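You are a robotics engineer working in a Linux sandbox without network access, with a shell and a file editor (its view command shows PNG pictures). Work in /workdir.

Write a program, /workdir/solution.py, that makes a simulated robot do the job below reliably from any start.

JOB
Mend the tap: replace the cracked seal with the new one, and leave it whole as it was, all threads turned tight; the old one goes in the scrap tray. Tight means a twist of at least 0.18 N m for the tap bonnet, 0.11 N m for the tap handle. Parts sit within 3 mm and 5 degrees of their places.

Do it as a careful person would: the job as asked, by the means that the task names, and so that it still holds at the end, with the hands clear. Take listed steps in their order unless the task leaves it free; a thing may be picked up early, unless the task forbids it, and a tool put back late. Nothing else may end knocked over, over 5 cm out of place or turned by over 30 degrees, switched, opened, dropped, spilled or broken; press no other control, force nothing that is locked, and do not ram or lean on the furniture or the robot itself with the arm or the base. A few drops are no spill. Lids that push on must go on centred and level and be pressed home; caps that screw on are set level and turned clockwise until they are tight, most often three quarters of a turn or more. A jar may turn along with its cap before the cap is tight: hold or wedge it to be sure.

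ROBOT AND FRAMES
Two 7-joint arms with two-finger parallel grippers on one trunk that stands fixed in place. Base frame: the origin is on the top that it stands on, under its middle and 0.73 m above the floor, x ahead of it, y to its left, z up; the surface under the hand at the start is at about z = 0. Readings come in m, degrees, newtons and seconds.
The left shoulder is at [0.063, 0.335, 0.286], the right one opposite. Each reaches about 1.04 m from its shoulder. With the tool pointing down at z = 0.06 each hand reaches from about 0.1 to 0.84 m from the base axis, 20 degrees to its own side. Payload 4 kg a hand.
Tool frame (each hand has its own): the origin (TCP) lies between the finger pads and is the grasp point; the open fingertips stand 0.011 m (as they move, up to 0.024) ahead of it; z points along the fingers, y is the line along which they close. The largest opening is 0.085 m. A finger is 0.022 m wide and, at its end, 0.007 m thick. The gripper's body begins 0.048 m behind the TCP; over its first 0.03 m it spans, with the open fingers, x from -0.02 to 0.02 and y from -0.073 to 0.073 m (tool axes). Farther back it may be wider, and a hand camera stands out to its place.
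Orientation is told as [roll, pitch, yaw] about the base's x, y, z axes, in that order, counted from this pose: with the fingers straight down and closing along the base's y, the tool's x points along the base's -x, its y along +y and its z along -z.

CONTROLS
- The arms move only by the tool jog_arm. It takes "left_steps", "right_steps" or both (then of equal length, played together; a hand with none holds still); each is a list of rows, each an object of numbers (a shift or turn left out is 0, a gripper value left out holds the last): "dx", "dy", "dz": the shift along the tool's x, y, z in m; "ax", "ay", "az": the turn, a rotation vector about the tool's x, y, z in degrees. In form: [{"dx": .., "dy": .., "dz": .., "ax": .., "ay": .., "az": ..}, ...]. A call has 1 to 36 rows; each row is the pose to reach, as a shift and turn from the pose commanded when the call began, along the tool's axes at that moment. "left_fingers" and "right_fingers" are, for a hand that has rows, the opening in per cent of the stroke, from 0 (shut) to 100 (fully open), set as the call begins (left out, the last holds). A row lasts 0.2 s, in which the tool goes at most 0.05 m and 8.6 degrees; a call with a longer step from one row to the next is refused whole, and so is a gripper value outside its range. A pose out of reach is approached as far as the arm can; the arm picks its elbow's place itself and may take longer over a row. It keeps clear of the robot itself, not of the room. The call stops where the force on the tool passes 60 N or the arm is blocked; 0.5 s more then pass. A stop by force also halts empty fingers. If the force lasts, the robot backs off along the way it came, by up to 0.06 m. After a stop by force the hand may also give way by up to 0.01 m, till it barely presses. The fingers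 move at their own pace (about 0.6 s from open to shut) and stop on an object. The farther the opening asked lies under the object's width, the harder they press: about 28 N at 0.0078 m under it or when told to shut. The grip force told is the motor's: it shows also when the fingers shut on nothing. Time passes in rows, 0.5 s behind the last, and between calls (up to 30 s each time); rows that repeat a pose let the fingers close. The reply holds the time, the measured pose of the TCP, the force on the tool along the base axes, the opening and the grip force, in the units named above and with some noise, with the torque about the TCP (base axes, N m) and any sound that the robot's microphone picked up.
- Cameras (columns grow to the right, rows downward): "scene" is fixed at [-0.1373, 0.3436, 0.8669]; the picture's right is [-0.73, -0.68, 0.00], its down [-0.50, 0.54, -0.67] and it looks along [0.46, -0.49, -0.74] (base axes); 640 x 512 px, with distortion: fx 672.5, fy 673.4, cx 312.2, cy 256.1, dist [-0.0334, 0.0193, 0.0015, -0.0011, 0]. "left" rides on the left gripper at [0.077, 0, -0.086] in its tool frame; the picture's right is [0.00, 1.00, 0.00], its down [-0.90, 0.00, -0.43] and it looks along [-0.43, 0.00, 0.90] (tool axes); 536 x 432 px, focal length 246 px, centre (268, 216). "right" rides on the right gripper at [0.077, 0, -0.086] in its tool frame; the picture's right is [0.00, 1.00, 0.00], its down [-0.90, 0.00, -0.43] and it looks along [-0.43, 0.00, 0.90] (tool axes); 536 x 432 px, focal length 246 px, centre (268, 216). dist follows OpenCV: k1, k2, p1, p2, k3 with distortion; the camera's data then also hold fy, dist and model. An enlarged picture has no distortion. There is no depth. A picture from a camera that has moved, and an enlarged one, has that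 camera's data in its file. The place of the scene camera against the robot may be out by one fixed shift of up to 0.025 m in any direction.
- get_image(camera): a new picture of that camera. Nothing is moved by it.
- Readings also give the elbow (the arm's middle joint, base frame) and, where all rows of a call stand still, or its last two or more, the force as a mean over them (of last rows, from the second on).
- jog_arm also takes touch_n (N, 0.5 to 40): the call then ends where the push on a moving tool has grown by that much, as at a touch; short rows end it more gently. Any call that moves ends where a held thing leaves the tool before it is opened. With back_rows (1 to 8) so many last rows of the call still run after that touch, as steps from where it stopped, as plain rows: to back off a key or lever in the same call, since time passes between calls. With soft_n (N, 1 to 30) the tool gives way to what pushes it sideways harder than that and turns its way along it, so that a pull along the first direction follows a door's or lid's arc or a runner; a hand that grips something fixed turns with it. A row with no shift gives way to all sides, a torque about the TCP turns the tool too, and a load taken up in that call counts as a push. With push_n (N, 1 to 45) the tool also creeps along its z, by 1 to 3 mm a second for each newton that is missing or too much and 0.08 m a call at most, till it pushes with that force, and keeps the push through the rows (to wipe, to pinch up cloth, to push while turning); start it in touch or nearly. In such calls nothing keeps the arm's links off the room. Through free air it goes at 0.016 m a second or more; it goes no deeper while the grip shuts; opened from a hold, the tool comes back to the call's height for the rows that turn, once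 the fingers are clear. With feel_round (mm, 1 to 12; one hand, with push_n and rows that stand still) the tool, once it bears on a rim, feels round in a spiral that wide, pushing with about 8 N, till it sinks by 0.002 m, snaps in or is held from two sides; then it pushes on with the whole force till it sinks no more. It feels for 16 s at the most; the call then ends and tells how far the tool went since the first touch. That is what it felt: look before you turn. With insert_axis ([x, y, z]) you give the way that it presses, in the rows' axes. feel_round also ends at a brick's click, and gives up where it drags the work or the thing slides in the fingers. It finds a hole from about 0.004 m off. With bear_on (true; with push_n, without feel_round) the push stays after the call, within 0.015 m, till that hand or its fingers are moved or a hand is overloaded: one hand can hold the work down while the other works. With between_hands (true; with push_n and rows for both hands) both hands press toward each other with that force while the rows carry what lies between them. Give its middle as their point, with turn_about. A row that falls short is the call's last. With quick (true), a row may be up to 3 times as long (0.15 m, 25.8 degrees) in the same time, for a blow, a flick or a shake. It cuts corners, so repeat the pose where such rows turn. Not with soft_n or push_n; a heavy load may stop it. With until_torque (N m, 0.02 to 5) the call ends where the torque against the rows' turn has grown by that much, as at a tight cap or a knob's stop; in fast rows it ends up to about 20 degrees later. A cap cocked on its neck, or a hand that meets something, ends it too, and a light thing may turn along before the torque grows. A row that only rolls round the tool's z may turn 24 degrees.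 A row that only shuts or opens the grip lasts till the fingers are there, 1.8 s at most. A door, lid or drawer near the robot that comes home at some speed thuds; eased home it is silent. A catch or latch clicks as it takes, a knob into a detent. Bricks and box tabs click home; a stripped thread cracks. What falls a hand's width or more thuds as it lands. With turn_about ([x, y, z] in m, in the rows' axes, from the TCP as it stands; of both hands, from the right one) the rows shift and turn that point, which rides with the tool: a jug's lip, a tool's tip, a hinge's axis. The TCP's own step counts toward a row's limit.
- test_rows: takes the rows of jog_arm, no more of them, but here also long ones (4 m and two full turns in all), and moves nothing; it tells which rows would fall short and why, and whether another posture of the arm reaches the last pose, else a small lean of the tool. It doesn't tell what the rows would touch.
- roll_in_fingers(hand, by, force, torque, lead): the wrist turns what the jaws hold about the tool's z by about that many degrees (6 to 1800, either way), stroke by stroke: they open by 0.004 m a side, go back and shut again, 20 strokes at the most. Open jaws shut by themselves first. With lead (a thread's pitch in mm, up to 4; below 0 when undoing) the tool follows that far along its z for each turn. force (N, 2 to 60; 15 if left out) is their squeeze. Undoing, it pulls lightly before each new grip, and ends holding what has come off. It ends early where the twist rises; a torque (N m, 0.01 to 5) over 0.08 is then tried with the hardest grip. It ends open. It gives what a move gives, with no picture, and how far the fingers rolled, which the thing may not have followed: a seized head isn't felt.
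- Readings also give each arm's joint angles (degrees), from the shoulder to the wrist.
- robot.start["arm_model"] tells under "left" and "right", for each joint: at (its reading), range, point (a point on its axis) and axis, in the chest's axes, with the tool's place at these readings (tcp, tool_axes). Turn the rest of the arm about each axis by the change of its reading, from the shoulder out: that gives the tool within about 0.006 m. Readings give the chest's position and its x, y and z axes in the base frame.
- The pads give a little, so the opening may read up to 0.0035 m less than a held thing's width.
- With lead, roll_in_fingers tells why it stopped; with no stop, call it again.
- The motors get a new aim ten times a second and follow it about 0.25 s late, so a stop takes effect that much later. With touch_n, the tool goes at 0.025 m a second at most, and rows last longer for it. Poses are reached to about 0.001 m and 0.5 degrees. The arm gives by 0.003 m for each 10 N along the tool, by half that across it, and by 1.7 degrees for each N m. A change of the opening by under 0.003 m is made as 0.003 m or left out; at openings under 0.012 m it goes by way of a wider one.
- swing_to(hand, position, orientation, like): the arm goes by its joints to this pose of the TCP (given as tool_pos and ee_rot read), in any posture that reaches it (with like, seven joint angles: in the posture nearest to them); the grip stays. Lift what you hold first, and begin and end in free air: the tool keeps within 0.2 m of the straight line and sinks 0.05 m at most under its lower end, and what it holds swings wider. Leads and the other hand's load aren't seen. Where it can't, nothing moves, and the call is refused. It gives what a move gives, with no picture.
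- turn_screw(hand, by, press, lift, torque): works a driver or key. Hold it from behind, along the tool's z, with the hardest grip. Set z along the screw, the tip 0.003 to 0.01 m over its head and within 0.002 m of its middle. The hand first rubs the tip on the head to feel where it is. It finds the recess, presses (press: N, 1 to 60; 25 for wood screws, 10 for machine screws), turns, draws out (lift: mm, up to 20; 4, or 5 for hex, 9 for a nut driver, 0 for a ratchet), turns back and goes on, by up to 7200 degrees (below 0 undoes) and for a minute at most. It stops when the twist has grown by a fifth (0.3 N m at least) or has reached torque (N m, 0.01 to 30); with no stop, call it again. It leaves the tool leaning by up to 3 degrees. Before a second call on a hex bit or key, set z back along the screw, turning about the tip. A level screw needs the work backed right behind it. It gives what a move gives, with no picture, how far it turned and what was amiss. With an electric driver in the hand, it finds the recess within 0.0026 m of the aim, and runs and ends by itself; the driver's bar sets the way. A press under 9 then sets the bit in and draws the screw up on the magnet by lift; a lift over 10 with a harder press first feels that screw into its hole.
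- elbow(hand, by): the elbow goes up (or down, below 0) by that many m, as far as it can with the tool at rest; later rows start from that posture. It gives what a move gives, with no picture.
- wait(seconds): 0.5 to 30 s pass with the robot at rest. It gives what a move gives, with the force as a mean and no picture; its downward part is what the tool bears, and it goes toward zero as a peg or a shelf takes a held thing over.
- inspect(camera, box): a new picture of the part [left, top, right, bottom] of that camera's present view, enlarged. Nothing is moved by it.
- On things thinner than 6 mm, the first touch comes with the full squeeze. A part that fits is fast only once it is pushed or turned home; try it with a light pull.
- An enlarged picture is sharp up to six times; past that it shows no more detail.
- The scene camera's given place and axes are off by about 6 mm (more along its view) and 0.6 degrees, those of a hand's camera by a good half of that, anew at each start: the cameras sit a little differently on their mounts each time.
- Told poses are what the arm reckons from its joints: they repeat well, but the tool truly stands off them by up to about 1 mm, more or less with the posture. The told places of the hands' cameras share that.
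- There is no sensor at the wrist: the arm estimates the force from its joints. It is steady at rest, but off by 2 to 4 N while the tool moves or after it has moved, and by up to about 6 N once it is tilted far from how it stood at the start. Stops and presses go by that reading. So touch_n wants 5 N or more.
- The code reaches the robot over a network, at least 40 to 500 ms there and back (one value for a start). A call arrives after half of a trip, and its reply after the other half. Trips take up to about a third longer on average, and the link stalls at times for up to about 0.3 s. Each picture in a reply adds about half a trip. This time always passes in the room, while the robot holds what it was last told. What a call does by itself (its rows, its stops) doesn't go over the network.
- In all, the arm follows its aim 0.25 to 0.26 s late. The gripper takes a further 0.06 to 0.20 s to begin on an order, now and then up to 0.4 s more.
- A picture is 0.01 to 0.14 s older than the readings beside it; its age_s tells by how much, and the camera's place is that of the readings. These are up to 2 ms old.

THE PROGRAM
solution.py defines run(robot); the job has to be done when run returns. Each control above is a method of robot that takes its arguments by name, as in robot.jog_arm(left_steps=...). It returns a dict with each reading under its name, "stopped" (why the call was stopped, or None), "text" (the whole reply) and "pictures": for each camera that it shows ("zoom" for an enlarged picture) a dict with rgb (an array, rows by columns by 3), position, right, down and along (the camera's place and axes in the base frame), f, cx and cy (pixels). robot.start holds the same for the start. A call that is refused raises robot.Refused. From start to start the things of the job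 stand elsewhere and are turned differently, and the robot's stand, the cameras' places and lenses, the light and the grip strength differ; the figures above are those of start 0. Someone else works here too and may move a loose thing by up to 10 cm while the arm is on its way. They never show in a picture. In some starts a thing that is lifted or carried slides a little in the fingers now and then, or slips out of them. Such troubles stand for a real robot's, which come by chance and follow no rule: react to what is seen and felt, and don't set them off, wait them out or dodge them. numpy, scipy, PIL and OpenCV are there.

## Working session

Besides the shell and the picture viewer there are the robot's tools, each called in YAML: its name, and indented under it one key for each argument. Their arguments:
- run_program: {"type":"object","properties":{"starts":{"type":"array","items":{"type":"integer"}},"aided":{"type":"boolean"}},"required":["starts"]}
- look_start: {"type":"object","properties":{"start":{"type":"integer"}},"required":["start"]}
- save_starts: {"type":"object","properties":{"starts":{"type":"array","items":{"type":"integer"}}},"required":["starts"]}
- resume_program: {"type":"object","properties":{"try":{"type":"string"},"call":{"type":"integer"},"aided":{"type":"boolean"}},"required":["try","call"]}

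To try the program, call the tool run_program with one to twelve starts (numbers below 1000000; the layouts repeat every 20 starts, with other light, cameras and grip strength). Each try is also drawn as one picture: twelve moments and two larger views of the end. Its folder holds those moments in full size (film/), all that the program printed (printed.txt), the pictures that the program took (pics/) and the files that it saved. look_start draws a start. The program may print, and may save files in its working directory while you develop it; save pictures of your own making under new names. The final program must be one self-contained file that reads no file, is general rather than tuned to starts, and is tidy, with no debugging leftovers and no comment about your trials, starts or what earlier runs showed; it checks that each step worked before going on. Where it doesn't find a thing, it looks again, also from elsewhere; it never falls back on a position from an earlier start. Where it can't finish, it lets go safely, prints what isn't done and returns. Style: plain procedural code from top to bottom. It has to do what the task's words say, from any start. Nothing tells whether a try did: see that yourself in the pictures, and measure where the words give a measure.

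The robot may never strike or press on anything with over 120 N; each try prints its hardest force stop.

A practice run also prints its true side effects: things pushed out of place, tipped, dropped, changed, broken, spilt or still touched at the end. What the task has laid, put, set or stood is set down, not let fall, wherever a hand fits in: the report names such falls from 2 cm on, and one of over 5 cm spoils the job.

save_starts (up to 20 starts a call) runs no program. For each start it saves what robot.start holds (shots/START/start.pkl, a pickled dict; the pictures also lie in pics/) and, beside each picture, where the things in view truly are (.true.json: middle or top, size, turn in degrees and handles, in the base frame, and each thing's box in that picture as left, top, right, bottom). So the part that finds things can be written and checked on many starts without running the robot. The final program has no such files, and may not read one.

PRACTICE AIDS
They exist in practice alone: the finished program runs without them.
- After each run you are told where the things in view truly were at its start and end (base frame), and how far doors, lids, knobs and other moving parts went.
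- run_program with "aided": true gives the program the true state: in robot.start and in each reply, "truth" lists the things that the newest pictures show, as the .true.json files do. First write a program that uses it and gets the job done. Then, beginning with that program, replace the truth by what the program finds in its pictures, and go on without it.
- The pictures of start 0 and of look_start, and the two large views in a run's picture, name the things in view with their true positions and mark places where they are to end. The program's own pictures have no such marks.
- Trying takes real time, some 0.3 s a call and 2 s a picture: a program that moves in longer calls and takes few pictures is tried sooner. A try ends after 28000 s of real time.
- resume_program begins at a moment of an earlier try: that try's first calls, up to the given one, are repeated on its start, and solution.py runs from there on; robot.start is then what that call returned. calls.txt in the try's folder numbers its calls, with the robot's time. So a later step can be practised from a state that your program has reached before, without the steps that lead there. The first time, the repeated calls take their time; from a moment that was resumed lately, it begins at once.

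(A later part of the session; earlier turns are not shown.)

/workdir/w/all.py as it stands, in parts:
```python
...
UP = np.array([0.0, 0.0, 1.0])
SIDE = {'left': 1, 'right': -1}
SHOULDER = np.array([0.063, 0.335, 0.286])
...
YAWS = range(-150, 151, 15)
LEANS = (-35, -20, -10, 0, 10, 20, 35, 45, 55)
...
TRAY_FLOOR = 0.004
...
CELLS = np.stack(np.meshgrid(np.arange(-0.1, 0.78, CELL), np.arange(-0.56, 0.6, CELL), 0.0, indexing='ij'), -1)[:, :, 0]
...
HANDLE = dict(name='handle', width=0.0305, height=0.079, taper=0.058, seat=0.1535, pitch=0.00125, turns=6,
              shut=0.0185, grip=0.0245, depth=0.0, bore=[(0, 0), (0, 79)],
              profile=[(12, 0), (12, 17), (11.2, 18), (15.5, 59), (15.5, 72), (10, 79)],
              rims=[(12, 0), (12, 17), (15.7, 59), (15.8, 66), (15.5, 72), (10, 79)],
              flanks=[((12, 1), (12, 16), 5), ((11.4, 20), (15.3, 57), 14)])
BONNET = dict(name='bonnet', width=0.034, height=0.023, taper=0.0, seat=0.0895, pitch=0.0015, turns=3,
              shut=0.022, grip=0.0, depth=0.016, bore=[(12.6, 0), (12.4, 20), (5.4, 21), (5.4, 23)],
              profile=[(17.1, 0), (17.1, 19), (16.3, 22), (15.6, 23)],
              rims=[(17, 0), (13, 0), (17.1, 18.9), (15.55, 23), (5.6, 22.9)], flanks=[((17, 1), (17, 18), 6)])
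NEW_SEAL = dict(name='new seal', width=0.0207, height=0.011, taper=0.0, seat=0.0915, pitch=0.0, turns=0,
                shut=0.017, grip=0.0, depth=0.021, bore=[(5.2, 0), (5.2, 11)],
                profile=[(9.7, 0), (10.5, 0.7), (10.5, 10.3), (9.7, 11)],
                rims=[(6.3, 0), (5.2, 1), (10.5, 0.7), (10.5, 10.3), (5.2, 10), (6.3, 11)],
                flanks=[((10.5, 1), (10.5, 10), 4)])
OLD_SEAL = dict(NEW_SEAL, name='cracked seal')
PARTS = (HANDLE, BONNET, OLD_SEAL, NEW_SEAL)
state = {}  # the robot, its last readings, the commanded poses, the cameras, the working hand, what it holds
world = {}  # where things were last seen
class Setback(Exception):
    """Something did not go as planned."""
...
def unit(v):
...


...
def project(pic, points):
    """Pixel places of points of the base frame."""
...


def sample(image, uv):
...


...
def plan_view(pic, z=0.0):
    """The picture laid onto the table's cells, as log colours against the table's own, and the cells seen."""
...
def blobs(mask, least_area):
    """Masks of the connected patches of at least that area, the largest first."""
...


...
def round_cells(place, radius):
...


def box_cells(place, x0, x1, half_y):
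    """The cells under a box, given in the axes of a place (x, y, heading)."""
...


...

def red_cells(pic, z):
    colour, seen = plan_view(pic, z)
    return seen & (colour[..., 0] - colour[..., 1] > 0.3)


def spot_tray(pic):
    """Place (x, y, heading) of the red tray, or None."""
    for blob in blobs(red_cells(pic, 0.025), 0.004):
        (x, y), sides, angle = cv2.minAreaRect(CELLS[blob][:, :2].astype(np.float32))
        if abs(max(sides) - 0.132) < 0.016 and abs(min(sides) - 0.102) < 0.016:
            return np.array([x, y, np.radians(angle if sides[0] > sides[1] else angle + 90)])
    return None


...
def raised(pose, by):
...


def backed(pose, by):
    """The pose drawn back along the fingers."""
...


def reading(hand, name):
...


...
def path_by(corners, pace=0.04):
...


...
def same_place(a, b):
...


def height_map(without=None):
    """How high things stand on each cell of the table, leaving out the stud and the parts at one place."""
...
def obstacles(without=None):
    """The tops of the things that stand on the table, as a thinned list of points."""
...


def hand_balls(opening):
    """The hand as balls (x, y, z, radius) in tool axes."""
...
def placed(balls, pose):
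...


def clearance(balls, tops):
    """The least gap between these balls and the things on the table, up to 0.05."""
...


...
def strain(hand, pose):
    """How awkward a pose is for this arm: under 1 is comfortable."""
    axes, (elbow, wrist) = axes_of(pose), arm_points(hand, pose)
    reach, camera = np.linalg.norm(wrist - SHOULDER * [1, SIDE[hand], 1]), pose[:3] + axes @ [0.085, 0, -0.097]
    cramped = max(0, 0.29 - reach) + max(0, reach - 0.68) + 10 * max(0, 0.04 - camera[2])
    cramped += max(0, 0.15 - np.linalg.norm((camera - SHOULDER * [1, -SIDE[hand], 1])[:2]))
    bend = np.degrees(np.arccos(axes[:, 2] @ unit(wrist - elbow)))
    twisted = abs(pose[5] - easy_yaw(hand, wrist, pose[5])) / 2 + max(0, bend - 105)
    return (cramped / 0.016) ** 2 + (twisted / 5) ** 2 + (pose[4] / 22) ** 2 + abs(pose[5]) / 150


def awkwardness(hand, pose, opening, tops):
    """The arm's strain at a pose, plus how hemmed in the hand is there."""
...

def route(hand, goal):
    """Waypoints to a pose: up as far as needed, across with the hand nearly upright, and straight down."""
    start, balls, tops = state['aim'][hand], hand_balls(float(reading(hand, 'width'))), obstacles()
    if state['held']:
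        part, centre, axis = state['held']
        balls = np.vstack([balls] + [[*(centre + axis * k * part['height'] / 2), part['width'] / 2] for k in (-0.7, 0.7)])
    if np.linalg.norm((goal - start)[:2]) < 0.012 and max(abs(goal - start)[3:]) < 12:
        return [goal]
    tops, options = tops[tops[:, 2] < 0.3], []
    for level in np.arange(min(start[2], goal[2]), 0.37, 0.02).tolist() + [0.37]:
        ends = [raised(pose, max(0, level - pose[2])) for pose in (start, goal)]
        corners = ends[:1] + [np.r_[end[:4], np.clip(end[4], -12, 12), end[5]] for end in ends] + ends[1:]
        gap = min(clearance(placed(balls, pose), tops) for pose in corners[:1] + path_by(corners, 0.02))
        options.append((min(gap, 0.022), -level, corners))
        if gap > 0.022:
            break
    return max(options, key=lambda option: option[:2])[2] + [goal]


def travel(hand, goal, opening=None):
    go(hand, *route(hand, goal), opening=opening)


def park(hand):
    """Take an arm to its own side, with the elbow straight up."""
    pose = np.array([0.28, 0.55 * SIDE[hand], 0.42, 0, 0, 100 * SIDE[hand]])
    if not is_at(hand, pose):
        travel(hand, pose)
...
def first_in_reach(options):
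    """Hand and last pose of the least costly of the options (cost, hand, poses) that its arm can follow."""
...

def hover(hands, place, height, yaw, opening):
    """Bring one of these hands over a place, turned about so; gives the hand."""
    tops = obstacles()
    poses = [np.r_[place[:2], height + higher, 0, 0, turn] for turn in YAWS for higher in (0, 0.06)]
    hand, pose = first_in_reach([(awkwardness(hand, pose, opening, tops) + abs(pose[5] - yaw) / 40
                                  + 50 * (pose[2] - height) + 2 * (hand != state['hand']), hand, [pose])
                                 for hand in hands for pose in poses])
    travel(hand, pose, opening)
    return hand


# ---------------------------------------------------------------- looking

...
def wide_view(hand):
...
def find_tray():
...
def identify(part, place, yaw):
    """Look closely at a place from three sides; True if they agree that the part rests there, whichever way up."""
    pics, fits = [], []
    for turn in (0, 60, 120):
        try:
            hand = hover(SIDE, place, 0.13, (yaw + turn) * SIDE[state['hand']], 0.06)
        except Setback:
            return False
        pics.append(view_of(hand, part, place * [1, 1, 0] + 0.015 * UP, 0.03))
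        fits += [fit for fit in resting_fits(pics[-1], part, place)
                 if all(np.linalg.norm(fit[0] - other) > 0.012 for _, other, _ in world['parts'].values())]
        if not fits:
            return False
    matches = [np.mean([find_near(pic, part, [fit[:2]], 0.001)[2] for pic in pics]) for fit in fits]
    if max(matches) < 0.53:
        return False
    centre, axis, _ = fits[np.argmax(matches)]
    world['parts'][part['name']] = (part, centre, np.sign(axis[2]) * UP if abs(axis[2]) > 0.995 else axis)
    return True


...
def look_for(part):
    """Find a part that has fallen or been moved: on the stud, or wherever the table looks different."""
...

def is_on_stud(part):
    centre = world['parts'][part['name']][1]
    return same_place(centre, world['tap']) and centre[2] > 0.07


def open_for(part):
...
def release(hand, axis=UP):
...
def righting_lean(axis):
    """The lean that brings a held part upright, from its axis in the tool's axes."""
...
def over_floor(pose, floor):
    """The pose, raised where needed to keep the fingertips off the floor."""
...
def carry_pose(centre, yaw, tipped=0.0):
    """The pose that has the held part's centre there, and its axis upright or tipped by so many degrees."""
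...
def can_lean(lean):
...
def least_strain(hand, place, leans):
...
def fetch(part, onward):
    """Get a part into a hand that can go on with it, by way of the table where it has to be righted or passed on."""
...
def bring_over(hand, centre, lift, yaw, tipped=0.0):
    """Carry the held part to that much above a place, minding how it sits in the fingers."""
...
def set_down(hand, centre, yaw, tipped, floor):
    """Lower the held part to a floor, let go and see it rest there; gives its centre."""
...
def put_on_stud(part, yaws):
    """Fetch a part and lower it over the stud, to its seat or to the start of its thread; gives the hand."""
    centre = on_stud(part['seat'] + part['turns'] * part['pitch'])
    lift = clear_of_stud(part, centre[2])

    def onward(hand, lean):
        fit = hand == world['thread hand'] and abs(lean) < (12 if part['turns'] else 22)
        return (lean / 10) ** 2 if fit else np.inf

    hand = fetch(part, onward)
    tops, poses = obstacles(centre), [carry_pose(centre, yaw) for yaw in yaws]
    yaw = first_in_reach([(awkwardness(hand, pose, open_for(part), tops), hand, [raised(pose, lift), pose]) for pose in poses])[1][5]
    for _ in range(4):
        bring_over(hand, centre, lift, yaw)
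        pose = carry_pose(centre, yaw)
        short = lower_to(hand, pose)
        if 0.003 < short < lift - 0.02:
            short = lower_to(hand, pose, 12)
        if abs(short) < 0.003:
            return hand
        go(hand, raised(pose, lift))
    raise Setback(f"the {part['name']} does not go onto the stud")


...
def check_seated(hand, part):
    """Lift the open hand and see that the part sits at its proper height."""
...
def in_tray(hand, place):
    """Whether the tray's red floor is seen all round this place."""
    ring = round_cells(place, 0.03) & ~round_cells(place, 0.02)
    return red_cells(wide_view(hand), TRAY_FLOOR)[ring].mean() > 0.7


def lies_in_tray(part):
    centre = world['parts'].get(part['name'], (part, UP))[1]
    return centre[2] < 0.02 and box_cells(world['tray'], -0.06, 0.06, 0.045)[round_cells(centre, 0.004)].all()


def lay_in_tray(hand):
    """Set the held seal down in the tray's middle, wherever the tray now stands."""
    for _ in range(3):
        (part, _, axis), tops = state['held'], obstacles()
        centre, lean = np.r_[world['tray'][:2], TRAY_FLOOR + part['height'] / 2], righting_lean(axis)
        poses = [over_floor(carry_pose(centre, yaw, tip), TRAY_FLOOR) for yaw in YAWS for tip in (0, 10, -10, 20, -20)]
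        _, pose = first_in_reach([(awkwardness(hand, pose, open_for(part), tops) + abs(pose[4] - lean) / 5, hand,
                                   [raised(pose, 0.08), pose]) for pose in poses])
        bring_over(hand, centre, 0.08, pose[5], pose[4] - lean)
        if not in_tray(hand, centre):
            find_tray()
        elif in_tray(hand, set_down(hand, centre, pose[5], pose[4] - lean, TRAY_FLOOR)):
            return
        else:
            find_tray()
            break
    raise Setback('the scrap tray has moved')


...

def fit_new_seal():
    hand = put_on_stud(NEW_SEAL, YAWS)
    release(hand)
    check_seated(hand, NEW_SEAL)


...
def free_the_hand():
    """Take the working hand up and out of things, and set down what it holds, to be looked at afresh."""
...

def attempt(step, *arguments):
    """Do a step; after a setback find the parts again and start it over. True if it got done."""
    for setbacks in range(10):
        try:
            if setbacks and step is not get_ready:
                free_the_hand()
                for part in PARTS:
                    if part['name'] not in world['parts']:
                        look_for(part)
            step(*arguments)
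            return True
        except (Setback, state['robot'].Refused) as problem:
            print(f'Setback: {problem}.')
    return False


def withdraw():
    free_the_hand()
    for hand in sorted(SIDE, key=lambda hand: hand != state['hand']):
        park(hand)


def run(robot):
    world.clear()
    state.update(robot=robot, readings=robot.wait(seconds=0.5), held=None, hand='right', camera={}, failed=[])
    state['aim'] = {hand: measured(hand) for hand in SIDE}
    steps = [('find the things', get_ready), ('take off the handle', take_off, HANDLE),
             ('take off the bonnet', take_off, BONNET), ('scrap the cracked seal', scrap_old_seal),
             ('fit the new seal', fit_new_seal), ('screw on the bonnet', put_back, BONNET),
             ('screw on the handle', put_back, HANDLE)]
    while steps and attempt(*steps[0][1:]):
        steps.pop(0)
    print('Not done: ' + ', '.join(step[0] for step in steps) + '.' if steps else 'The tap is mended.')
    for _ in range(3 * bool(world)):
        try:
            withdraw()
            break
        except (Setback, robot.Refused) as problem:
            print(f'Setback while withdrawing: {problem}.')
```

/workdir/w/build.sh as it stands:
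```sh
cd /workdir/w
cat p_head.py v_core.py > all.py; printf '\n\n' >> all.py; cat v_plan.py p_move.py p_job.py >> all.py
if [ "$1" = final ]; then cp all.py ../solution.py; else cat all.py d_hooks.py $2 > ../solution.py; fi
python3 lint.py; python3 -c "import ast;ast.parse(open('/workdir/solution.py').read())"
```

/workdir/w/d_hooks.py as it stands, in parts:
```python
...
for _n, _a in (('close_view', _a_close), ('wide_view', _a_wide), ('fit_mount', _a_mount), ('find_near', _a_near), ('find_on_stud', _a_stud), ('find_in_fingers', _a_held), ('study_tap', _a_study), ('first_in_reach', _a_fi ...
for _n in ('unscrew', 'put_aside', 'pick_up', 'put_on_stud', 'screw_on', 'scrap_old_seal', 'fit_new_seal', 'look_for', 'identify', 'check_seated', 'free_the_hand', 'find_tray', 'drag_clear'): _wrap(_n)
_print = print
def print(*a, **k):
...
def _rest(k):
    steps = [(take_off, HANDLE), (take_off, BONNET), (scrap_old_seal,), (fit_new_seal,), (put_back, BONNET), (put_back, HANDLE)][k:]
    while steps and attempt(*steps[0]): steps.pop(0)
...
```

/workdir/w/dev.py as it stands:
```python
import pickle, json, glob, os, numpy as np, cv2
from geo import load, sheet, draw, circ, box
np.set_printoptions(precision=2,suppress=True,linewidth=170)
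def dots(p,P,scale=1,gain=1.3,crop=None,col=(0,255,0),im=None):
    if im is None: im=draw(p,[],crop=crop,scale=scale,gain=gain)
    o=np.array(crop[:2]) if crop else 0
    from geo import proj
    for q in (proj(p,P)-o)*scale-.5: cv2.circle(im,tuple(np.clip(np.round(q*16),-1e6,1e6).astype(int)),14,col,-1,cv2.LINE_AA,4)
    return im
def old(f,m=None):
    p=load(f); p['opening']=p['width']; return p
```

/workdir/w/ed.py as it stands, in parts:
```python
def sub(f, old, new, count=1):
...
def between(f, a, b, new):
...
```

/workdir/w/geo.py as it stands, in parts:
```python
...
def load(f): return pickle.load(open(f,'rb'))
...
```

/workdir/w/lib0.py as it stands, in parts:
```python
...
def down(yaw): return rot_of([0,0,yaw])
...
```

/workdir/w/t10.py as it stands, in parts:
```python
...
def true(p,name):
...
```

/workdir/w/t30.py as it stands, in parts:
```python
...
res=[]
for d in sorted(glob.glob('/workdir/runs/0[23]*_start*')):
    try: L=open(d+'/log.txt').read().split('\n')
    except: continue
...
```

```bash
cd /workdir/w; cat > t31.py <<'E'
import glob,re
exec(open('all.py').read())
from dev import load
out=[];tr=[]
for d in sorted(glob.glob('/workdir/runs/0[23]*_start*')):
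    try: L=open(d+'/log.txt').read().split('\n')
    except: continue
    for i,l in enumerate(L):
        if ' in_tray ' in l and 'wide' in L[i-1]:
            place=np.array(eval(l[l.index('['):]))/1000
            try: p=load(d+'/'+L[i-1].split()[-1]+'.pkl')
            except Exception as e: continue
            if 'tool' not in p: continue
            colour,seen=plan_view(p,TRAY_FLOOR)
            ring = round_cells(place, 0.032) & ~round_cells(place, 0.02)
            r=(colour[...,0]-colour[...,1])
            out.append(((r[ring&seen]>0.2).mean(),(ring&seen).sum()/ring.sum(),d[-11:]))
for o in sorted(out)[:8]: print(o)
print(sorted(o[1] for o in out)[:5])
E
python3 t31.py; cd ../runs; for d in 035_start* 029_start*; do echo $d $(grep 'jog . travel' $d/log.txt | awk '{print}' | python3 -c "
import sys,re
o=[]
for l in sys.stdin:
    m=re.search(r'travel (\d+) \[(.*?)\].* w ([\d.]+) ([\d.]+)',l)
    if m and float(m[4])>3: o.append(m[1])
print(o)"); done
```

```text
(np.float64(0.8868360277136259), np.float64(0.8818737270875764), '027_start12')
(np.float64(0.8876146788990825), np.float64(0.8879837067209776), '022_start12')
(np.float64(0.8888888888888888), np.float64(0.8981670061099797), '028_start12')
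(np.float64(0.8896396396396397), np.float64(0.9042769857433809), '026_start12')
(np.float64(0.8960573476702509), np.float64(0.5693877551020409), '035_start42')
(np.float64(0.9020044543429844), np.float64(0.9200819672131147), '035_start52')
(np.float64(0.9037037037037037), np.float64(0.826530612244898), '022_start14')
(np.float64(0.914004914004914), np.float64(0.8272357723577236), '022_start16')
[np.float64(0.5693877551020409), np.float64(0.7361963190184049), np.float64(0.7642276422764228), np.float64(0.769857433808554), np.float64(0.7983539094650206)]
035_start40 ['10', '11', '12', '11', '11', '10']
035_start41 ['11', '16', '13', '11', '22', '10', '2', '2']
035_start42 ['18', '15', '19', '22', '23', '6', '4', '4', '4', '4', '4', '4', '4', '4', '4', '4']
035_start43 ['10', '20', '12', '10', '2', '20', '10']
035_start44 ['10', '11', '13', '18', '9', '11', '10', '2']
035_start45 ['11', '12', '10', '11', '4', '4', '4', '4', '4', '3', '4', '4', '4', '4', '4', '2', '10']
035_start46 ['10', '12', '13', '13', '12', '10']
035_start47 ['11', '15', '12', '11', '16', '11']
035_start48 ['10', '12', '10', '12', '12', '11']
035_start49 ['11', '15', '13', '24', '14', '11']
035_start52 ['13', '16', '12', '11', '16', '29', '4', '4', '4', '4', '2', '12', '2']
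035_start53 ['10', '14', '11', '11', '14', '17', '4', '4', '4', '4', '4', '4', '4', '4', '4', '10']
029_start10 ['11', '12', '13', '4', '4', '4', '4', '4', '4', '4', '2', '4', '4', '4', '3', '12', '9', '4', '4', '4', '4', '3', '10']
029_start11 ['10', '16', '13', '4', '10', '15', '10']
029_start13 ['10', '14', '11', '10', '15', '10']
029_start15 ['11', '20', '12', '12', '21', '11']
029_start18 ['10', '12', '13', '11', '12', '10']
029_start19 ['10', '16', '13', '11', '16', '10']
029_start20 ['10', '11', '12', '12', '12', '4', '4', '4', '4', '4', '11']
029_start21 ['10', '12', '13', '10', '13', '10']
029_start22 ['18', '15', '17', '12', '16', '18']
029_start23 ['10', '11', '12', '10', '11', '10']
029_start24 ['10', '11', '12', '16', '12', '10']
029_start25 ['10', '12', '13', '12', '12', '10']
```

```bash
cd /workdir/w; cat > t32.py <<'E'
import glob,re,pickle,sys,time
exec(open('all.py').read())
named={p['name']:p for p in PARTS}
for d in sorted(glob.glob('/workdir/runs/035_start*')+glob.glob('/workdir/runs/029_start*')):
    L=open(d+'/log.txt').read().split('\n'); last={}; o=[]; k=-1; t0=time.time()
    for l in L:
        if ' STEP ' in l:
            k+=1
            try: w,s=pickle.load(open(d+'/ck_%s.pkl'%l.split()[1][1:],'rb'))
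            except: continue
            world.update(w); state.update(s); world['parts']={n:(named[n],c,a) for n,(_,c,a) in w['parts'].items()}
        m=re.search(r'jog (.) (\w+) (\d+) (\[.*?\]) (\[.*?\]).* w ([\d.]+) ([\d.]+)',l)
        if m:
            pose=np.r_[np.array(eval(m[4]))/1000,eval(m[5])]; h='left' if m[1]=='l' else 'right'
            if m[2]=='travel' and float(m[7])>3 and int(m[3])>6 and h in last:
                part=[None,HANDLE,BONNET,OLD_SEAL,NEW_SEAL,BONNET,HANDLE][k]
                world['parts'].pop(part['name'],None)
                state['held']=(part,np.array([0,0,part['depth']+part['grip']]),-UP); state['aim'][h]=last[h]; state['readings'][h+'_width']=float(m[6])/1000
                r=route(h,pose); o.append('%s%d%s'%(part['name'][0],1000*max(p[2] for p in r),'*' if len(r)>5 else ''))
            last[h]=pose
    print(d[-11:],o,'%.1f'%(time.time()-t0))
E
python3 t32.py
```

```text
029_start10 ['b207', 'c188', 'n187', 'b208', 'h66', 'h224'] 0.7
029_start11 ['h222', 'b208', 'c188', 'n186', 'b208', 'h224'] 0.9
029_start13 ['h223', 'b207', 'c189', 'n186', 'b207', 'h224'] 0.7
029_start15 ['h223', 'b207', 'c189', 'n187', 'b207', 'h224'] 0.8
029_start18 ['h223', 'b208', 'c190', 'n187', 'b207', 'h224'] 0.7
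029_start19 ['h222', 'b208', 'c188', 'n187', 'b207', 'h224'] 0.7
029_start20 ['h223', 'b207', 'c187', 'n187', 'b207', 'h224'] 0.7
029_start21 ['h224', 'b207', 'c190', 'n186', 'b208', 'h223'] 0.7
029_start22 ['h223', 'b207', 'c228', 'n187', 'b207', 'h224'] 1.1
029_start23 ['h223', 'b207', 'c187', 'n186', 'b207', 'h224'] 0.6
029_start24 ['h223', 'b207', 'c189', 'n188', 'b207', 'h224'] 0.7
029_start25 ['h224', 'b207', 'c189', 'n187', 'b208', 'h224'] 0.6
035_start40 ['h224', 'b207', 'c190', 'n186', 'b207', 'h224'] 0.7
035_start41 ['h223', 'b208', 'c189', 'n187', 'b207', 'h224'] 0.8
035_start42 ['h223', 'b208', 'c225', 'c420', 'c419'] 1.2
035_start43 ['h224', 'b208', 'c188', 'n186', 'b207', 'h224'] 0.7
035_start44 ['h222', 'b208', 'c190', 'n187', 'n187', 'b208', 'h224'] 0.6
035_start45 ['b206', 'c189', 'n186', 'b207', 'h224'] 0.5
035_start46 ['h223', 'b208', 'c190', 'n188', 'b207', 'h223'] 0.7
035_start47 ['h223', 'b207', 'c190', 'n187', 'b208', 'h224'] 0.7
035_start48 ['h223', 'b207', 'c188', 'n187', 'b208', 'h224'] 0.7
035_start49 ['h223', 'b207', 'c189', 'n186', 'b207', 'h224'] 0.9
035_start52 ['h223', 'b207', 'c190', 'n186', 'b207', 'h68', 'h224'] 0.8
035_start53 ['h224', 'b206', 'c189', 'n187', 'b207', 'h145', 'h224'] 0.8
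```

```bash
cd /workdir/runs; for s in 41 45 49 53; do echo == $s; grep -B4 '>>> Setback' 035_start$s/log.txt | grep -v '^--' | cut -c1-210 | awk '/slipped/{n=0; delete b; next} />>>/{for(i=0;i<n;i++)print b[i]; print; n=0; next} {b[n++]=$0}'; done; for s in 40 41 43 44 45 46 47 48 49 52 53; do echo $s $(grep twist 035_start$s/log.txt | awk '{a[NR]=$4} END{for(i=1;i<NR;i+=2) printf "%.2f ", a[i]-a[i+1]}'); done
```

```text
== 41
 360.3 #182 pick_up ['bonnet']
 360.3 #183 plan right [469.0, 113.0, 27.0] [0.0, 0.0, -45.0] cost 0.3
 360.3 #184   jog r travel 12 [468.7, 113.7, 78.0] [0.1, -0.1, -45.2] F [1.3, -1.1, -0.2] Tz 0.03 w 47.3 0.0 el 0.49  
 365.5 #185 see bonnet match 0.00 [468.6, 113.4, 11.5] [-0.0, 0.0, 1.0] moved [0.0, 0.0, 0.0] err None 031_see_bonnet
 365.5 #185 >>> Setback: the bonnet is not where it should be.
== 45
 380.9 #176   jog l travel 23 [280.6, 549.8, 420.2] [0.2, 0.0, 100.0] F [0.8, -0.9, 0.4] Tz 0.04 w 34.0 0.0 el 0.71  
 387.6 #177 plan right [314.0, 225.0, 27.0] [0.0, 0.0, 0.0] cost 0.0
 387.6 #178   jog r travel 24 [314.6, 226.1, 78.4] [0.1, -0.1, -0.1] F [0.1, 1.7, -0.1] Tz 0.12 w 34.0 0.1 el 0.49  
 393.7 #179 see new seal match 0.00 [313.8, 225.3, 5.5] [0.0, 0.0, 1.0] moved [0.0, 0.0, 0.0] err None 048_see_new_seal
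 393.7 #179 >>> Setback: the new seal is not where it should be.
 665.8 #345   jog r travel 4 [168.8, 160.0, 90.9] [-0.1, -6.1, -21.0] F [-2.1, 1.6, -1.5] Tz 0.0 w 30.4 42.3 el 0.59  
 668.0 #346   jog r travel 4 [159.4, 115.7, 103.9] [0.1, -18.6, 0.0] F [0.5, 3.2, -0.9] Tz -0.01 w 30.4 41.7 el 0.62  
 669.5 #347   jog r travel 3 [160.8, 115.8, 104.2] [0.1, -31.4, -0.2] F [0.0, 2.8, -1.1] Tz -0.2 w 30.4 41.8 el 0.61  
 670.8 #348 held handle match 0.79 [8.7, 0.3, 22.2] [-38.9, -0.1] was [6.6, 0.1, 24.9] [-29.9, 0.5] err None 124_held_handle
 670.8 #348 >>> Setback: the part has swung too far in the fingers.
 738.4 #376   jog r travel 4 [230.4, 262.3, 70.7] [-0.2, -23.2, -156.7] F [-0.2, 2.1, 0.6] Tz 0.02 w 44.0 0.0 el 0.43  
 739.9 #377   jog r travel 3 [230.7, 261.8, 70.4] [0.3, -32.5, -156.9] F [-3.9, 0.3, -0.2] Tz 0.1 w 44.0 0.0 el 0.32  
 741.7 #378   jog r travel 2 [229.8, 261.0, 71.3] [0.0, -33.0, -156.7] F [-1.0, 2.3, -0.5] Tz 0.01 w 44.0 0.1 el 0.32  
 744.6 #379   jog r travel 2 [229.8, 261.1, 71.4] [0.0, -33.0, -156.7] F [-1.1, 2.2, -0.6] Tz 0.02 w 44.0 0.1 el 0.32  
 745.7 #379 >>> Setback: the right arm did not get to where it was sent.
== 49
 339.8 #168   jog r reach_rou 2 [46.9, 97.7, 28.1] [-0.1, -9.9, -75.1] F [0.6, -1.1, -1.4] Tz 0.12 w 34.0 0.1 el 0.56  
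 341.1 #169   jog r feel_to 1 [46.4, 98.5, 28.0] [-0.1, -9.9, -75.1] F [0.4, -1.2, -1.3] Tz 0.15 w 34.0 0.0 el 0.56  
 341.9 #170   jog r set_finge 1 [46.0, 98.7, 27.3] [0.1, -10.2, -74.8] F [0.6, -1.8, -1.6] Tz 0.18 w 26.8 0.0 el 0.56  
 344.1 #171   jog r set_finge 1 [46.1, 98.6, 27.2] [0.1, -10.2, -74.8] F [0.6, -1.8, -1.7] Tz 0.14 w 33.6 0.1 el 0.56  
 345.4 #171 >>> Setback: the new seal is not between the fingers.
 469.6 #244 see bonnet match 0.72 [354.2, 143.7, 11.5] [-0.0, -0.0, 1.0] moved [0.6, 0.2, 0.0] err None 097_see_bonnet
 469.6 #245   jog r reach_rou 2 [354.2, 144.0, 77.9] [-0.1, 0.1, -75.0] F [1.1, -1.7, -1.9] Tz -0.05 w 46.8 0.0 el 0.56  
 471.0 #246   jog r feel_to 11 [354.3, 143.5, 26.9] [-0.1, 0.1, -75.0] F [2.0, -0.8, -1.0] Tz -0.02 w 46.8 0.1 el 0.54  
 473.8 #247 see bonnet match 0.00 [354.2, 143.7, 11.5] [-0.0, -0.0, 1.0] moved [0.0, 0.0, 0.0] err None 098_see_bonnet
 473.8 #247 >>> Setback: the bonnet is not where it should be.
== 53
 341.8 #166 plan right [242.0, 217.0, 27.0] [0.0, 0.0, 0.0] cost 0.0
 341.8 #167   jog r travel 25 [244.3, 216.5, 74.4] [-0.2, -0.3, -0.2] F [0.6, -0.8, 1.6] Tz 0.31 w 33.1 0.1 el 0.51  
 348.4 #168   jog r travel 2 [242.5, 217.2, 76.8] [0.2, 0.0, 0.2] F [1.1, -1.7, 1.5] Tz 0.19 w 33.1 0.1 el 0.51  
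 349.5 #169 see new seal match 0.00 [241.9, 217.0, 5.5] [0.0, 0.0, 1.0] moved [0.0, 0.0, 0.0] err None 027_see_new_seal
 349.5 #169 >>> Setback: the new seal is not where it should be.
40 -0.25 0.43 0.82 0.34
41 0.03 -0.28 0.51 0.41 0.65
43 0.28 0.14 0.46 0.35
44 0.21 0.23 0.01 0.08 0.20 0.05 -0.07 0.28 0.15 0.47 0.41
45 -0.18 0.02 -0.09 -0.29 0.38 0.30 0.67
46 0.31 0.07 0.36 0.51
47 0.25 -0.12 0.82 0.91
48 0.18 -0.17 0.51 0.42 0.64
49 0.13 0.17 0.20 0.06 0.17 0.46 0.75 0.66
52 0.26 -0.05 0.36 0.72
53 0.54 0.14 0.20 0.58
```

```bash
cd /workdir/runs; grep -n -A14 '#163' 035_start49/log.txt | cut -c1-190 | head -24; sed -n 165,174p 035_start49/calls.txt | cut -c1-200; python3 - <<'E'
import glob,re,collections,numpy as np
C=collections.Counter()
for f in glob.glob('/workdir/runs/03[5]_start*/log.txt')+glob.glob('/workdir/runs/029_start*/log.txt'):
    L=open(f).read().split('\n')
    for i,l in enumerate(L[:-1]):
        m=re.search(r'jog . set_finge .* w ([\d.]+) ([\d.]+)',l)
        if m: C[(round(float(m[1])), float(m[2])>1.5)]+=1
print(sorted(C.items()))
E
```

```text
182: 327.8 #163   jog r travel 22 [44.4, 106.4, 77.7] [-0.1, -10.0, -75.1] F [0.6, -0.9, -2.5] Tz -0.05 w 34.0 0.0 el 0.58  
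183- 335.7 #164 see new seal match 0.93 [47.4, 94.4, 5.5] [-0.0, -0.0, 1.0] moved [1.1, -0.3, 0.0] err None 026_see_new_seal
184- 335.7 #165   jog r reach_rou 2 [45.5, 107.3, 77.8] [-0.1, -9.9, -75.1] F [0.5, -1.3, -2.3] Tz -0.04 w 34.0 0.0 el 0.58  
185- 336.9 #166   jog r feel_to 11 [46.9, 97.4, 27.6] [-0.1, -10.0, -75.1] F [0.6, -1.1, -1.4] Tz 0.11 w 34.0 0.1 el 0.56  
186- 339.8 #167 see new seal match 0.88 [47.3, 94.7, 5.6] [0.0, -0.01, 1.0] moved [-0.2, 0.3, 0.0] err None 027_see_new_seal
187- 339.8 #168   jog r reach_rou 2 [46.9, 97.7, 28.1] [-0.1, -9.9, -75.1] F [0.6, -1.1, -1.4] Tz 0.12 w 34.0 0.1 el 0.56  
188- 341.1 #169   jog r feel_to 1 [46.4, 98.5, 28.0] [-0.1, -9.9, -75.1] F [0.4, -1.2, -1.3] Tz 0.15 w 34.0 0.0 el 0.56  
189- 341.9 #170   jog r set_finge 1 [46.0, 98.7, 27.3] [0.1, -10.2, -74.8] F [0.6, -1.8, -1.6] Tz 0.18 w 26.8 0.0 el 0.56  
190- 344.1 #171   jog r set_finge 1 [46.1, 98.6, 27.2] [0.1, -10.2, -74.8] F [0.6, -1.8, -1.7] Tz 0.14 w 33.6 0.1 el 0.56  
191- 345.4 #171 >>> Setback: the new seal is not between the fingers.
192- 345.4 #171 free_the_hand []
193- 345.4 #172   jog r feel_to 12 [43.3, 108.6, 86.7] [0.1, -10.2, -74.8] F [1.2, -1.0, -2.1] Tz -0.1 w 33.6 0.0 el 0.58  
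194- 348.4 #172 look_for ['new seal']
195- 348.4 #173   jog r overlook 17 [350.1, -149.6, 385.7] [0.0, 23.7, -5.8] F [1.1, -2.5, -1.4] Tz -0.2 w 60.4 0.1 el 0.64  
196- 353.0 #174 wide 028_wide_right
165 336.9 s jog_arm
166 339.8 s jog_arm
167 339.9 s inspect
168 341.1 s jog_arm
169 341.9 s jog_arm
170 344.1 s jog_arm
171 345.4 s jog_arm
172 348.4 s jog_arm
173 353.0 s jog_arm
174 353.1 s get_image
[((18, True), 2), ((19, True), 24), ((20, True), 13), ((21, True), 15), ((27, False), 1), ((30, True), 900), ((31, True), 9), ((33, False), 12), ((34, False), 37), ((34, True), 393), ((35, False), 1), ((35, True), 135), ((43, False), 49), ((44, False), 50), ((47, False), 111), ((48, False), 17)]
```

```bash
cd /workdir/w; cat > t33.py <<'E'
import glob,re,pickle,sys,time
exec(open('all.py').read())
for d in sorted(glob.glob('/workdir/runs/035_start*')+glob.glob('/workdir/runs/029_start*')+glob.glob('/workdir/runs/022_start*')):
    try: w=pickle.load(open(d+'/world.pkl','rb'))
    except: continue
    o=[]
    for th in (0.15,0.2,0.25,0.3,0.4,0.5):
        def red_cells(pic,z):
            colour, seen = plan_view(pic, z)
            return seen & (colour[..., 0] - colour[..., 1] > th)
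        r=[spot_tray(p) for p in w['first views']]
        o.append(''.join('-' if t is None else str(min(9,int(1000*np.linalg.norm(t[:2]-w['tray'][:2])))) for t in r))
    print(d[-11:],o)
E
python3 t33.py
```

```text
022_start12 ['080-', '080-', '080-', '081-', '080-', '-8--']
022_start14 ['06--', '06--', '06--', '06--', '06--', '-7--']
022_start16 ['0-1-', '090-', '090-', '091-', '090-', '09--']
022_start17 ['080-', '080-', '080-', '080-', '080-', '-8--']
029_start10 ['0-0-', '0-0-', '0-0-', '0-0-', '0-0-', '0-0-']
029_start11 ['090-', '090-', '090-', '090-', '090-', '090-']
029_start13 ['090-', '090-', '090-', '090-', '090-', '-9--']
029_start15 ['080-', '080-', '080-', '080-', '080-', '-8--']
029_start18 ['070-', '070-', '070-', '070-', '070-', '070-']
029_start19 ['090-', '090-', '090-', '090-', '090-', '090-']
029_start20 ['060-', '060-', '060-', '060-', '060-', '-6--']
029_start21 ['080-', '080-', '080-', '080-', '090-', '090-']
029_start22 ['0---', '0---', '0---', '0---', '0---', '0---']
029_start23 ['161-', '060-', '071-', '071-', '070-', '171-']
029_start24 ['0-0-', '080-', '080-', '080-', '080-', '09--']
029_start25 ['0-0-', '0-0-', '0-0-', '0-0-', '0-0-', '0-0-']
035_start40 ['040-', '040-', '040-', '040-', '040-', '-5--']
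035_start41 ['090-', '090-', '090-', '090-', '090-', '090-']
035_start42 ['0---', '0---', '0---', '0---', '0---', '0---']
035_start43 ['0609', '0719', '0719', '0709', '0619', '0709']
035_start44 ['050-', '060-', '060-', '060-', '060-', '-6--']
035_start45 ['090-', '090-', '090-', '090-', '090-', '09--']
035_start46 ['0-0-', '0-0-', '0-0-', '0-0-', '0-0-', '0-0-']
035_start47 ['061-', '060-', '060-', '060-', '060-', '-6--']
035_start48 ['0---', '08--', '08--', '09--', '09--', '08--']
035_start49 ['070-', '070-', '070-', '070-', '070-', '080-']
035_start52 ['070-', '070-', '070-', '070-', '070-', '-7--']
035_start53 ['050-', '050-', '050-', '050-', '060-', '-6--']
```

```bash
cd /workdir/w; cp all.py all_035.py; mkdir -p old035; cp p_head.py v_core.py v_plan.py p_move.py p_job.py d_hooks.py old035/; cat ed.py; python3 - <<'E'
from ed import *
sub('v_plan.py','''def red_cells(pic, z):
    colour, seen = plan_view(pic, z)
    return seen & (colour[..., 0] - colour[..., 1] > 0.3)
''','''def red_cells(pic, z):
    """The red cells at that height, and the cells seen."""
    colour, seen = plan_view(pic, z)
    return seen & (colour[..., 0] - colour[..., 1] > 0.22), seen
''')
sub('v_plan.py','blobs(red_cells(pic, 0.025), 0.004)','blobs(red_cells(pic, 0.025)[0], 0.004)')
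sub('p_job.py','''    ring = round_cells(place, 0.03) & ~round_cells(place, 0.02)
    return red_cells(wide_view(hand), TRAY_FLOOR)[ring].mean() > 0.7
''','''    ring = round_cells(place, 0.032) & ~round_cells(place, 0.02)
    red, seen = red_cells(wide_view(hand), TRAY_FLOOR)
    return red[ring].sum() > 0.7 * max(seen[ring].sum(), 0.4 * ring.sum())
''')
between('p_job.py','def lay_in_tray(hand):','def fit_new_seal','''def lay_in_tray(hand, part):
    """Set the held part down in the tray's middle, wherever the tray now stands."""
    for _ in range(3):
        centre, lean = np.r_[world['tray'][:2], TRAY_FLOOR + part['height'] / 2], righting_lean(state['held'][2])
        poses = [over_floor(carry_pose(centre, yaw, tip), TRAY_FLOOR) for yaw in YAWS for tip in (0, 10, -10, 20, -20)]
        tops = obstacles()
        _, pose = first_in_reach([(awkwardness(hand, pose, open_for(part), tops) + abs(pose[4] - lean) / 5, hand,
                                   [raised(pose, 0.08), pose]) for pose in poses])
        bring_over(hand, centre, 0.08, pose[5], pose[4] - lean)
        if in_tray(hand, centre):
            break
        find_tray()
    else:
        raise Setback('the scrap tray is not where it should be')
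    if not in_tray(hand, set_down(hand, centre, pose[5], pose[4] - lean, TRAY_FLOOR)):
        find_tray()
        if not lies_in_tray(part):
            raise Setback(f"the {part['name']} lies beside the scrap tray")


def scrap(part):
    ease = {hand: least_strain(hand, np.r_[world['tray'][:2], 0.03], LEANS[1:-3]) for hand in SIDE}
    try:
        hand = fetch(part, lambda hand, lean: ease[hand] + (lean / 22) ** 2 if can_lean(lean) else np.inf)
    except Setback:
        if not lies_in_tray(part):
            raise
    else:
        lay_in_tray(hand, part)


''')
sub('p_job.py','''def fit_new_seal():
    hand = put_on_stud(NEW_SEAL, YAWS)
    release(hand)
    check_seated(hand, NEW_SEAL)
''','''def slip_on(part):
    hand = put_on_stud(part, YAWS)
    release(hand)
    check_seated(hand, part)
''')
sub('p_job.py','''    tops, poses = obstacles(centre), [carry_pose(centre, yaw) for yaw in yaws]
    yaw = first_in_reach([(awkwardness(hand, pose, open_for(part), tops), hand, [raised(pose, lift), pose]) for pose in poses])[1][5]
''','''    tops, poses = obstacles(centre), [carry_pose(centre, yaw) for yaw in yaws]
    options = [(awkwardness(hand, pose, open_for(part), tops), hand, [raised(pose, lift), pose]) for pose in poses]
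    yaw = first_in_reach(options)[1][5]
''')
between('p_job.py','def attempt(step','def withdraw','''def attempt(step, *parts):
    """Do a step; after a setback find its part again and start it over. True if it got done."""
    for setbacks in range(10):
        try:
            for part in parts:
                if setbacks:
                    free_the_hand()
                if part['name'] not in world['parts']:
                    look_for(part)
            step(*parts)
            return True
        except (Setback, state['robot'].Refused) as problem:
            print(f'Setback: {problem}.')
    return False


''')
sub('p_job.py','''             ('take off the bonnet', take_off, BONNET), ('scrap the cracked seal', scrap_old_seal),
             ('fit the new seal', fit_new_seal), ('screw on the bonnet', put_back, BONNET),''','''             ('take off the bonnet', take_off, BONNET), ('scrap the cracked seal', scrap, OLD_SEAL),
             ('fit the new seal', slip_on, NEW_SEAL), ('screw on the bonnet', put_back, BONNET),''')
sub('p_move.py','''    cramped += max(0, 0.15 - np.linalg.norm((camera - SHOULDER * [1, -SIDE[hand], 1])[:2]))
''','''    cramped += max(0, 0.15 - np.linalg.norm((camera - SHOULDER * [1, -SIDE[hand], 1])[:2]))
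    cramped += 3 * max(0, min(0.03 - pose[0], 0.05 - SIDE[hand] * pose[1]))  # behind the camera mast
''')
between('p_move.py','def route(hand, goal):','def travel','''def route(hand, goal):
    """Waypoints to a pose: up as far as needed, across with the hand nearly upright, and straight down.

    A held part is taken round a tall thing rather than high over it.
    """
    start, balls, tops = state['aim'][hand], hand_balls(float(reading(hand, 'width'))), obstacles()
    if state['held']:
        part, centre, axis = state['held']
        balls = np.vstack([balls] + [[*(centre + axis * k * part['height'] / 2), part['width'] / 2] for k in (-0.7, 0.7)])
    if np.linalg.norm((goal - start)[:2]) < 0.012 and max(abs(goal - start)[3:]) < 12:
        return [goal]
    tops, options = tops[tops[:, 2] < 0.3], []
    aside = np.r_[unit(np.cross((goal - start)[:3] + [1e-6, 0, 0], UP)), 0, 0, 0]
    for level in np.arange(min(start[2], goal[2]), 0.37, 0.02).tolist() + [0.37]:
        ends = [raised(pose, max(0, level - pose[2])) for pose in (start, goal)]
        first, last = (np.r_[end[:4], np.clip(end[4], -12, 12), end[5]] for end in ends)
        bends = [(first + last) / 2 + by * aside for by in (0.06, -0.06, 0.12, -0.12) if state['held'] and level > 0.2]
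        for via in [[]] + [[bend] for bend in bends if bend[0] > 0.15 and strain(hand, bend) < 5]:
            corners = [ends[0], first, *via, last, ends[1]]
            gap = min(clearance(placed(balls, pose), tops) for pose in corners[:1] + path_by(corners, 0.02))
            if gap > 0.022:
                return corners + [goal]
            options.append((gap, -level, corners))
    return max(options, key=lambda option: option[:2])[2] + [goal]


''')
between('p_move.py','def hover(hands','# ---------------------------------------------------------------- looking','''def hover(hands, place, height, yaw, opening, leans=(0,)):
    """Bring one of these hands over a place on the table, pointing at it and turned about so; gives the hand."""
    tops, options = obstacles(), []
    for turn in YAWS:
        for lean in leans:
            for higher in (0, 0.06):
                pose = backed(np.r_[place[:2], 0, 0, lean, turn], height + higher)
                options += [(awkwardness(hand, pose, opening, tops) + abs(turn - yaw) / 40 + abs(lean) / 10
                             + 50 * higher + 2 * (hand != state['hand']), hand, [pose]) for hand in hands]
    hand, pose = first_in_reach(options)
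    travel(hand, pose, opening)
    return hand


''')
sub('p_job.py',"(yaw + turn) * SIDE[state['hand']], 0.06)","(yaw + turn) * SIDE[state['hand']], 0.06, leans=(0, -25, 25))")
E
sed -i "s/'scrap_old_seal', 'fit_new_seal'/'scrap', 'slip_on'/; s/(scrap_old_seal,), (fit_new_seal,)/(scrap, OLD_SEAL), (slip_on, NEW_SEAL)/" d_hooks.py; sh build.sh; python3 t32.py | grep -v "'h22[0-9]', 'b20[0-9]', 'c1[0-9]*', 'n18[0-9]', 'b20[0-9]', 'h22[0-9]'\]"
```

```text
def sub(f, old, new, count=1):
    s=open(f).read(); assert s.count(old)>=1, (f, old); open(f,'w').write(s.replace(old,new,count))
def between(f, a, b, new):
    s=open(f).read(); i=s.index(a); j=s.index(b,i); open(f,'w').write(s[:i]+new+s[j:])
undefined set() unused {None} long [] lines 1477
029_start10 ['b207', 'c188', 'n187', 'b208', 'h66', 'h224'] 0.6
029_start22 ['h223', 'b207', 'c228', 'n187', 'b207', 'h224'] 1.2
035_start42 ['h223', 'b208', 'c225', 'c420*', 'c419*'] 1.5
035_start44 ['h222', 'b208', 'c190', 'n187', 'n187', 'b208', 'h224'] 0.7
035_start45 ['b206', 'c189', 'n186', 'b207', 'h224'] 0.6
035_start52 ['h223', 'b207', 'c190', 'n186', 'b207', 'h68', 'h224'] 1.0
035_start53 ['h224', 'b206', 'c189', 'n187', 'b207', 'h145', 'h224'] 0.8
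```

```bash
cd /workdir/w; python3 - <<'E'
from ed import *
sub('p_job.py','''def is_on_stud(part):
    centre = world['parts'][part['name']][1]
    return same_place(centre, world['tap']) and centre[2] > 0.07
''','''def is_on_stud(part):
    known = world['parts'].get(part['name'])
    return known is not None and same_place(known[1], world['tap']) and known[1][2] > 0.07
''')
sub('p_job.py','''    centre = world['parts'].get(part['name'], (part, UP))[1]
    return centre[2] < 0.02 and box_cells(world['tray'], -0.06, 0.06, 0.045)[round_cells(centre, 0.004)].all()
''','''    known, floor = world['parts'].get(part['name']), box_cells(world['tray'], -0.06, 0.06, 0.045)
    return known is not None and known[1][2] < 0.02 and floor[round_cells(known[1], 0.004)].all()
''')
between('p_job.py',"    while steps and attempt","    for _ in range(3 * bool(world))",'''    undone, blocked = [], False
    for name, step, *parts in steps:
        if blocked or not attempt(step, *parts):
            undone.append(name)
            # A cracked seal that has rolled out of reach is no reason to leave the tap in pieces.
            blocked = blocked or step is not scrap or state['held'] or is_on_stud(OLD_SEAL)
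    print('Not done: ' + ', '.join(undone) + '.' if undone else 'The tap is mended.')
''')
E
sh build.sh; tail -32 p_job.py; cat > t34.py <<'E'
import pickle,time
exec(open('all.py').read())
named={p['name']:p for p in PARTS}
w,s=pickle.load(open('/workdir/runs/035_start42/ck_143.pkl','rb'))
world.update(w); state.update(s); world['parts']={n:(named[n],c,a) for n,(_,c,a) in w['parts'].items()}
del world['parts']['cracked seal']
state['held']=(OLD_SEAL,np.array([0,0,0.021]),-UP); state['aim']['left']=np.array([.435,.113,.067,0,0,60.]); state['readings']['left_width']=0.019
for g in ([.182,-.331,.11,0,10,60],[.182,-.331,.11,0,0,135],[.182,-.331,.11,0,20,75]):
    t=time.time(); print(np.round(route('left',np.array(g)),3),time.time()-t)
E
python3 t34.py
```

```text
undefined set() unused {None} long [] lines 1481
        except (Setback, state['robot'].Refused) as problem:
            print(f'Setback: {problem}.')
    return False


def withdraw():
    free_the_hand()
    for hand in sorted(SIDE, key=lambda hand: hand != state['hand']):
        park(hand)


def run(robot):
    world.clear()
    state.update(robot=robot, readings=robot.wait(seconds=0.5), held=None, hand='right', camera={}, failed=[])
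    state['aim'] = {hand: measured(hand) for hand in SIDE}
    steps = [('find the things', get_ready), ('take off the handle', take_off, HANDLE),
             ('take off the bonnet', take_off, BONNET), ('scrap the cracked seal', scrap, OLD_SEAL),
             ('fit the new seal', slip_on, NEW_SEAL), ('screw on the bonnet', put_back, BONNET),
             ('screw on the handle', put_back, HANDLE)]
    undone, blocked = [], False
    for name, step, *parts in steps:
        if blocked or not attempt(step, *parts):
            undone.append(name)
            # A cracked seal that has rolled out of reach is no reason to leave the tap in pieces.
            blocked = blocked or step is not scrap or state['held'] or is_on_stud(OLD_SEAL)
    print('Not done: ' + ', '.join(undone) + '.' if undone else 'The tap is mended.')
    for _ in range(3 * bool(world)):
        try:
            withdraw()
            break
        except (Setback, robot.Refused) as problem:
            print(f'Setback while withdrawing: {problem}.')
[[ 4.35e-01  1.13e-01  2.87e-01  0.00e+00  0.00e+00  6.00e+01]
 [ 4.35e-01  1.13e-01  2.87e-01  0.00e+00  0.00e+00  6.00e+01]
 [ 2.04e-01 -5.00e-02  2.87e-01  0.00e+00  5.00e+00  6.00e+01]
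 [ 1.82e-01 -3.31e-01  2.87e-01  0.00e+00  1.00e+01  6.00e+01]
 [ 1.82e-01 -3.31e-01  2.87e-01  0.00e+00  1.00e+01  6.00e+01]
 [ 1.82e-01 -3.31e-01  1.10e-01  0.00e+00  1.00e+01  6.00e+01]] 1.5058770179748535
[[ 4.35e-01  1.13e-01  2.87e-01  0.00e+00  0.00e+00  6.00e+01]
 [ 4.35e-01  1.13e-01  2.87e-01  0.00e+00  0.00e+00  6.00e+01]
 [ 2.04e-01 -5.00e-02  2.87e-01  0.00e+00  0.00e+00  9.75e+01]
 [ 1.82e-01 -3.31e-01  2.87e-01  0.00e+00  0.00e+00  1.35e+02]
 [ 1.82e-01 -3.31e-01  2.87e-01  0.00e+00  0.00e+00  1.35e+02]
 [ 1.82e-01 -3.31e-01  1.10e-01  0.00e+00  0.00e+00  1.35e+02]] 1.5114378929138184
[[ 4.35e-01  1.13e-01  2.87e-01  0.00e+00  0.00e+00  6.00e+01]
 [ 4.35e-01  1.13e-01  2.87e-01  0.00e+00  0.00e+00  6.00e+01]
 [ 2.04e-01 -5.00e-02  2.87e-01  0.00e+00  6.00e+00  6.75e+01]
 [ 1.82e-01 -3.31e-01  2.87e-01  0.00e+00  1.20e+01  7.50e+01]
 [ 1.82e-01 -3.31e-01  2.87e-01  0.00e+00  2.00e+01  7.50e+01]
 [ 1.82e-01 -3.31e-01  1.10e-01  0.00e+00  2.00e+01  7.50e+01]] 1.6004047393798828
```

```bash
cd /workdir/w; ls ../shots | head -30 | tr '\n' ' '; python3 - <<'E'
import json,glob
for s in (0,2,5,8):
    for f in glob.glob('/workdir/shots/%d/pics/*scene*.true.json'%s)+glob.glob('/workdir/shots/%d/*scene*.true.json'%s):
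        j=json.load(open(f)); j=j if isinstance(j,list) else j.get('things',j)
        print(s,[t for t in j if t['name']=='leaflet'])
E
cat > t35.py <<'E'
import pickle,time,glob
exec(open('all.py').read())
named={p['name']:p for p in PARTS}
ims=[]
for n in (42,40,48,45):
    w=pickle.load(open('/workdir/runs/035_start%d/world.pkl'%n,'rb'))
    world.update(w); world['parts']={n:(named[n],c,a) for n,(_,c,a) in w['parts'].items()}
    for k in (0,1):
        p=w['first views'][k]; im=sample(p['rgb'],project(p,CELLS)).copy()
        cs,_=cv2.findContours((height_map()>0.01).astype(np.uint8),cv2.RETR_LIST,cv2.CHAIN_APPROX_NONE); cv2.drawContours(im,cs,-1,(0,255,0),1)
        ims.append(im[::-1,::-1])
cv2.imwrite('m.png',np.vstack([np.hstack(ims[i:i+2]) for i in range(0,6,2)])[...,::-1])
E
python3 t35.py
```

```text
0 1 10 11 12 13 14 15 16 17 18 19 2 3 4 5 6 7 8 9 0 [{'name': 'leaflet', 'centre': [0.535, -0.191, 0.133], 'size': [0.42, 0.193, 0.265], 'yaw': -84.0, 'tilt': 0, 'foot_top_z': [0.0, 0.265], 'box': [94, 44, 341, 331]}]
2 [{'name': 'leaflet', 'centre': [0.383, -0.314, 0.133], 'size': [0.42, 0.193, 0.265], 'yaw': -81.0, 'tilt': 0, 'foot_top_z': [0.0, 0.265], 'box': [159, 61, 373, 329]}]
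5 [{'name': 'leaflet', 'centre': [0.504, -0.353, 0.133], 'size': [0.42, 0.193, 0.265], 'yaw': -94.0, 'tilt': 0, 'foot_top_z': [0.0, 0.265], 'box': [211, 0, 405, 223]}]
8 [{'name': 'leaflet', 'centre': [0.419, -0.318, 0.133], 'size': [0.42, 0.193, 0.265], 'yaw': -99.0, 'tilt': 0, 'foot_top_z': [0.0, 0.265], 'box': [427, 184, 645, 516]}]
```

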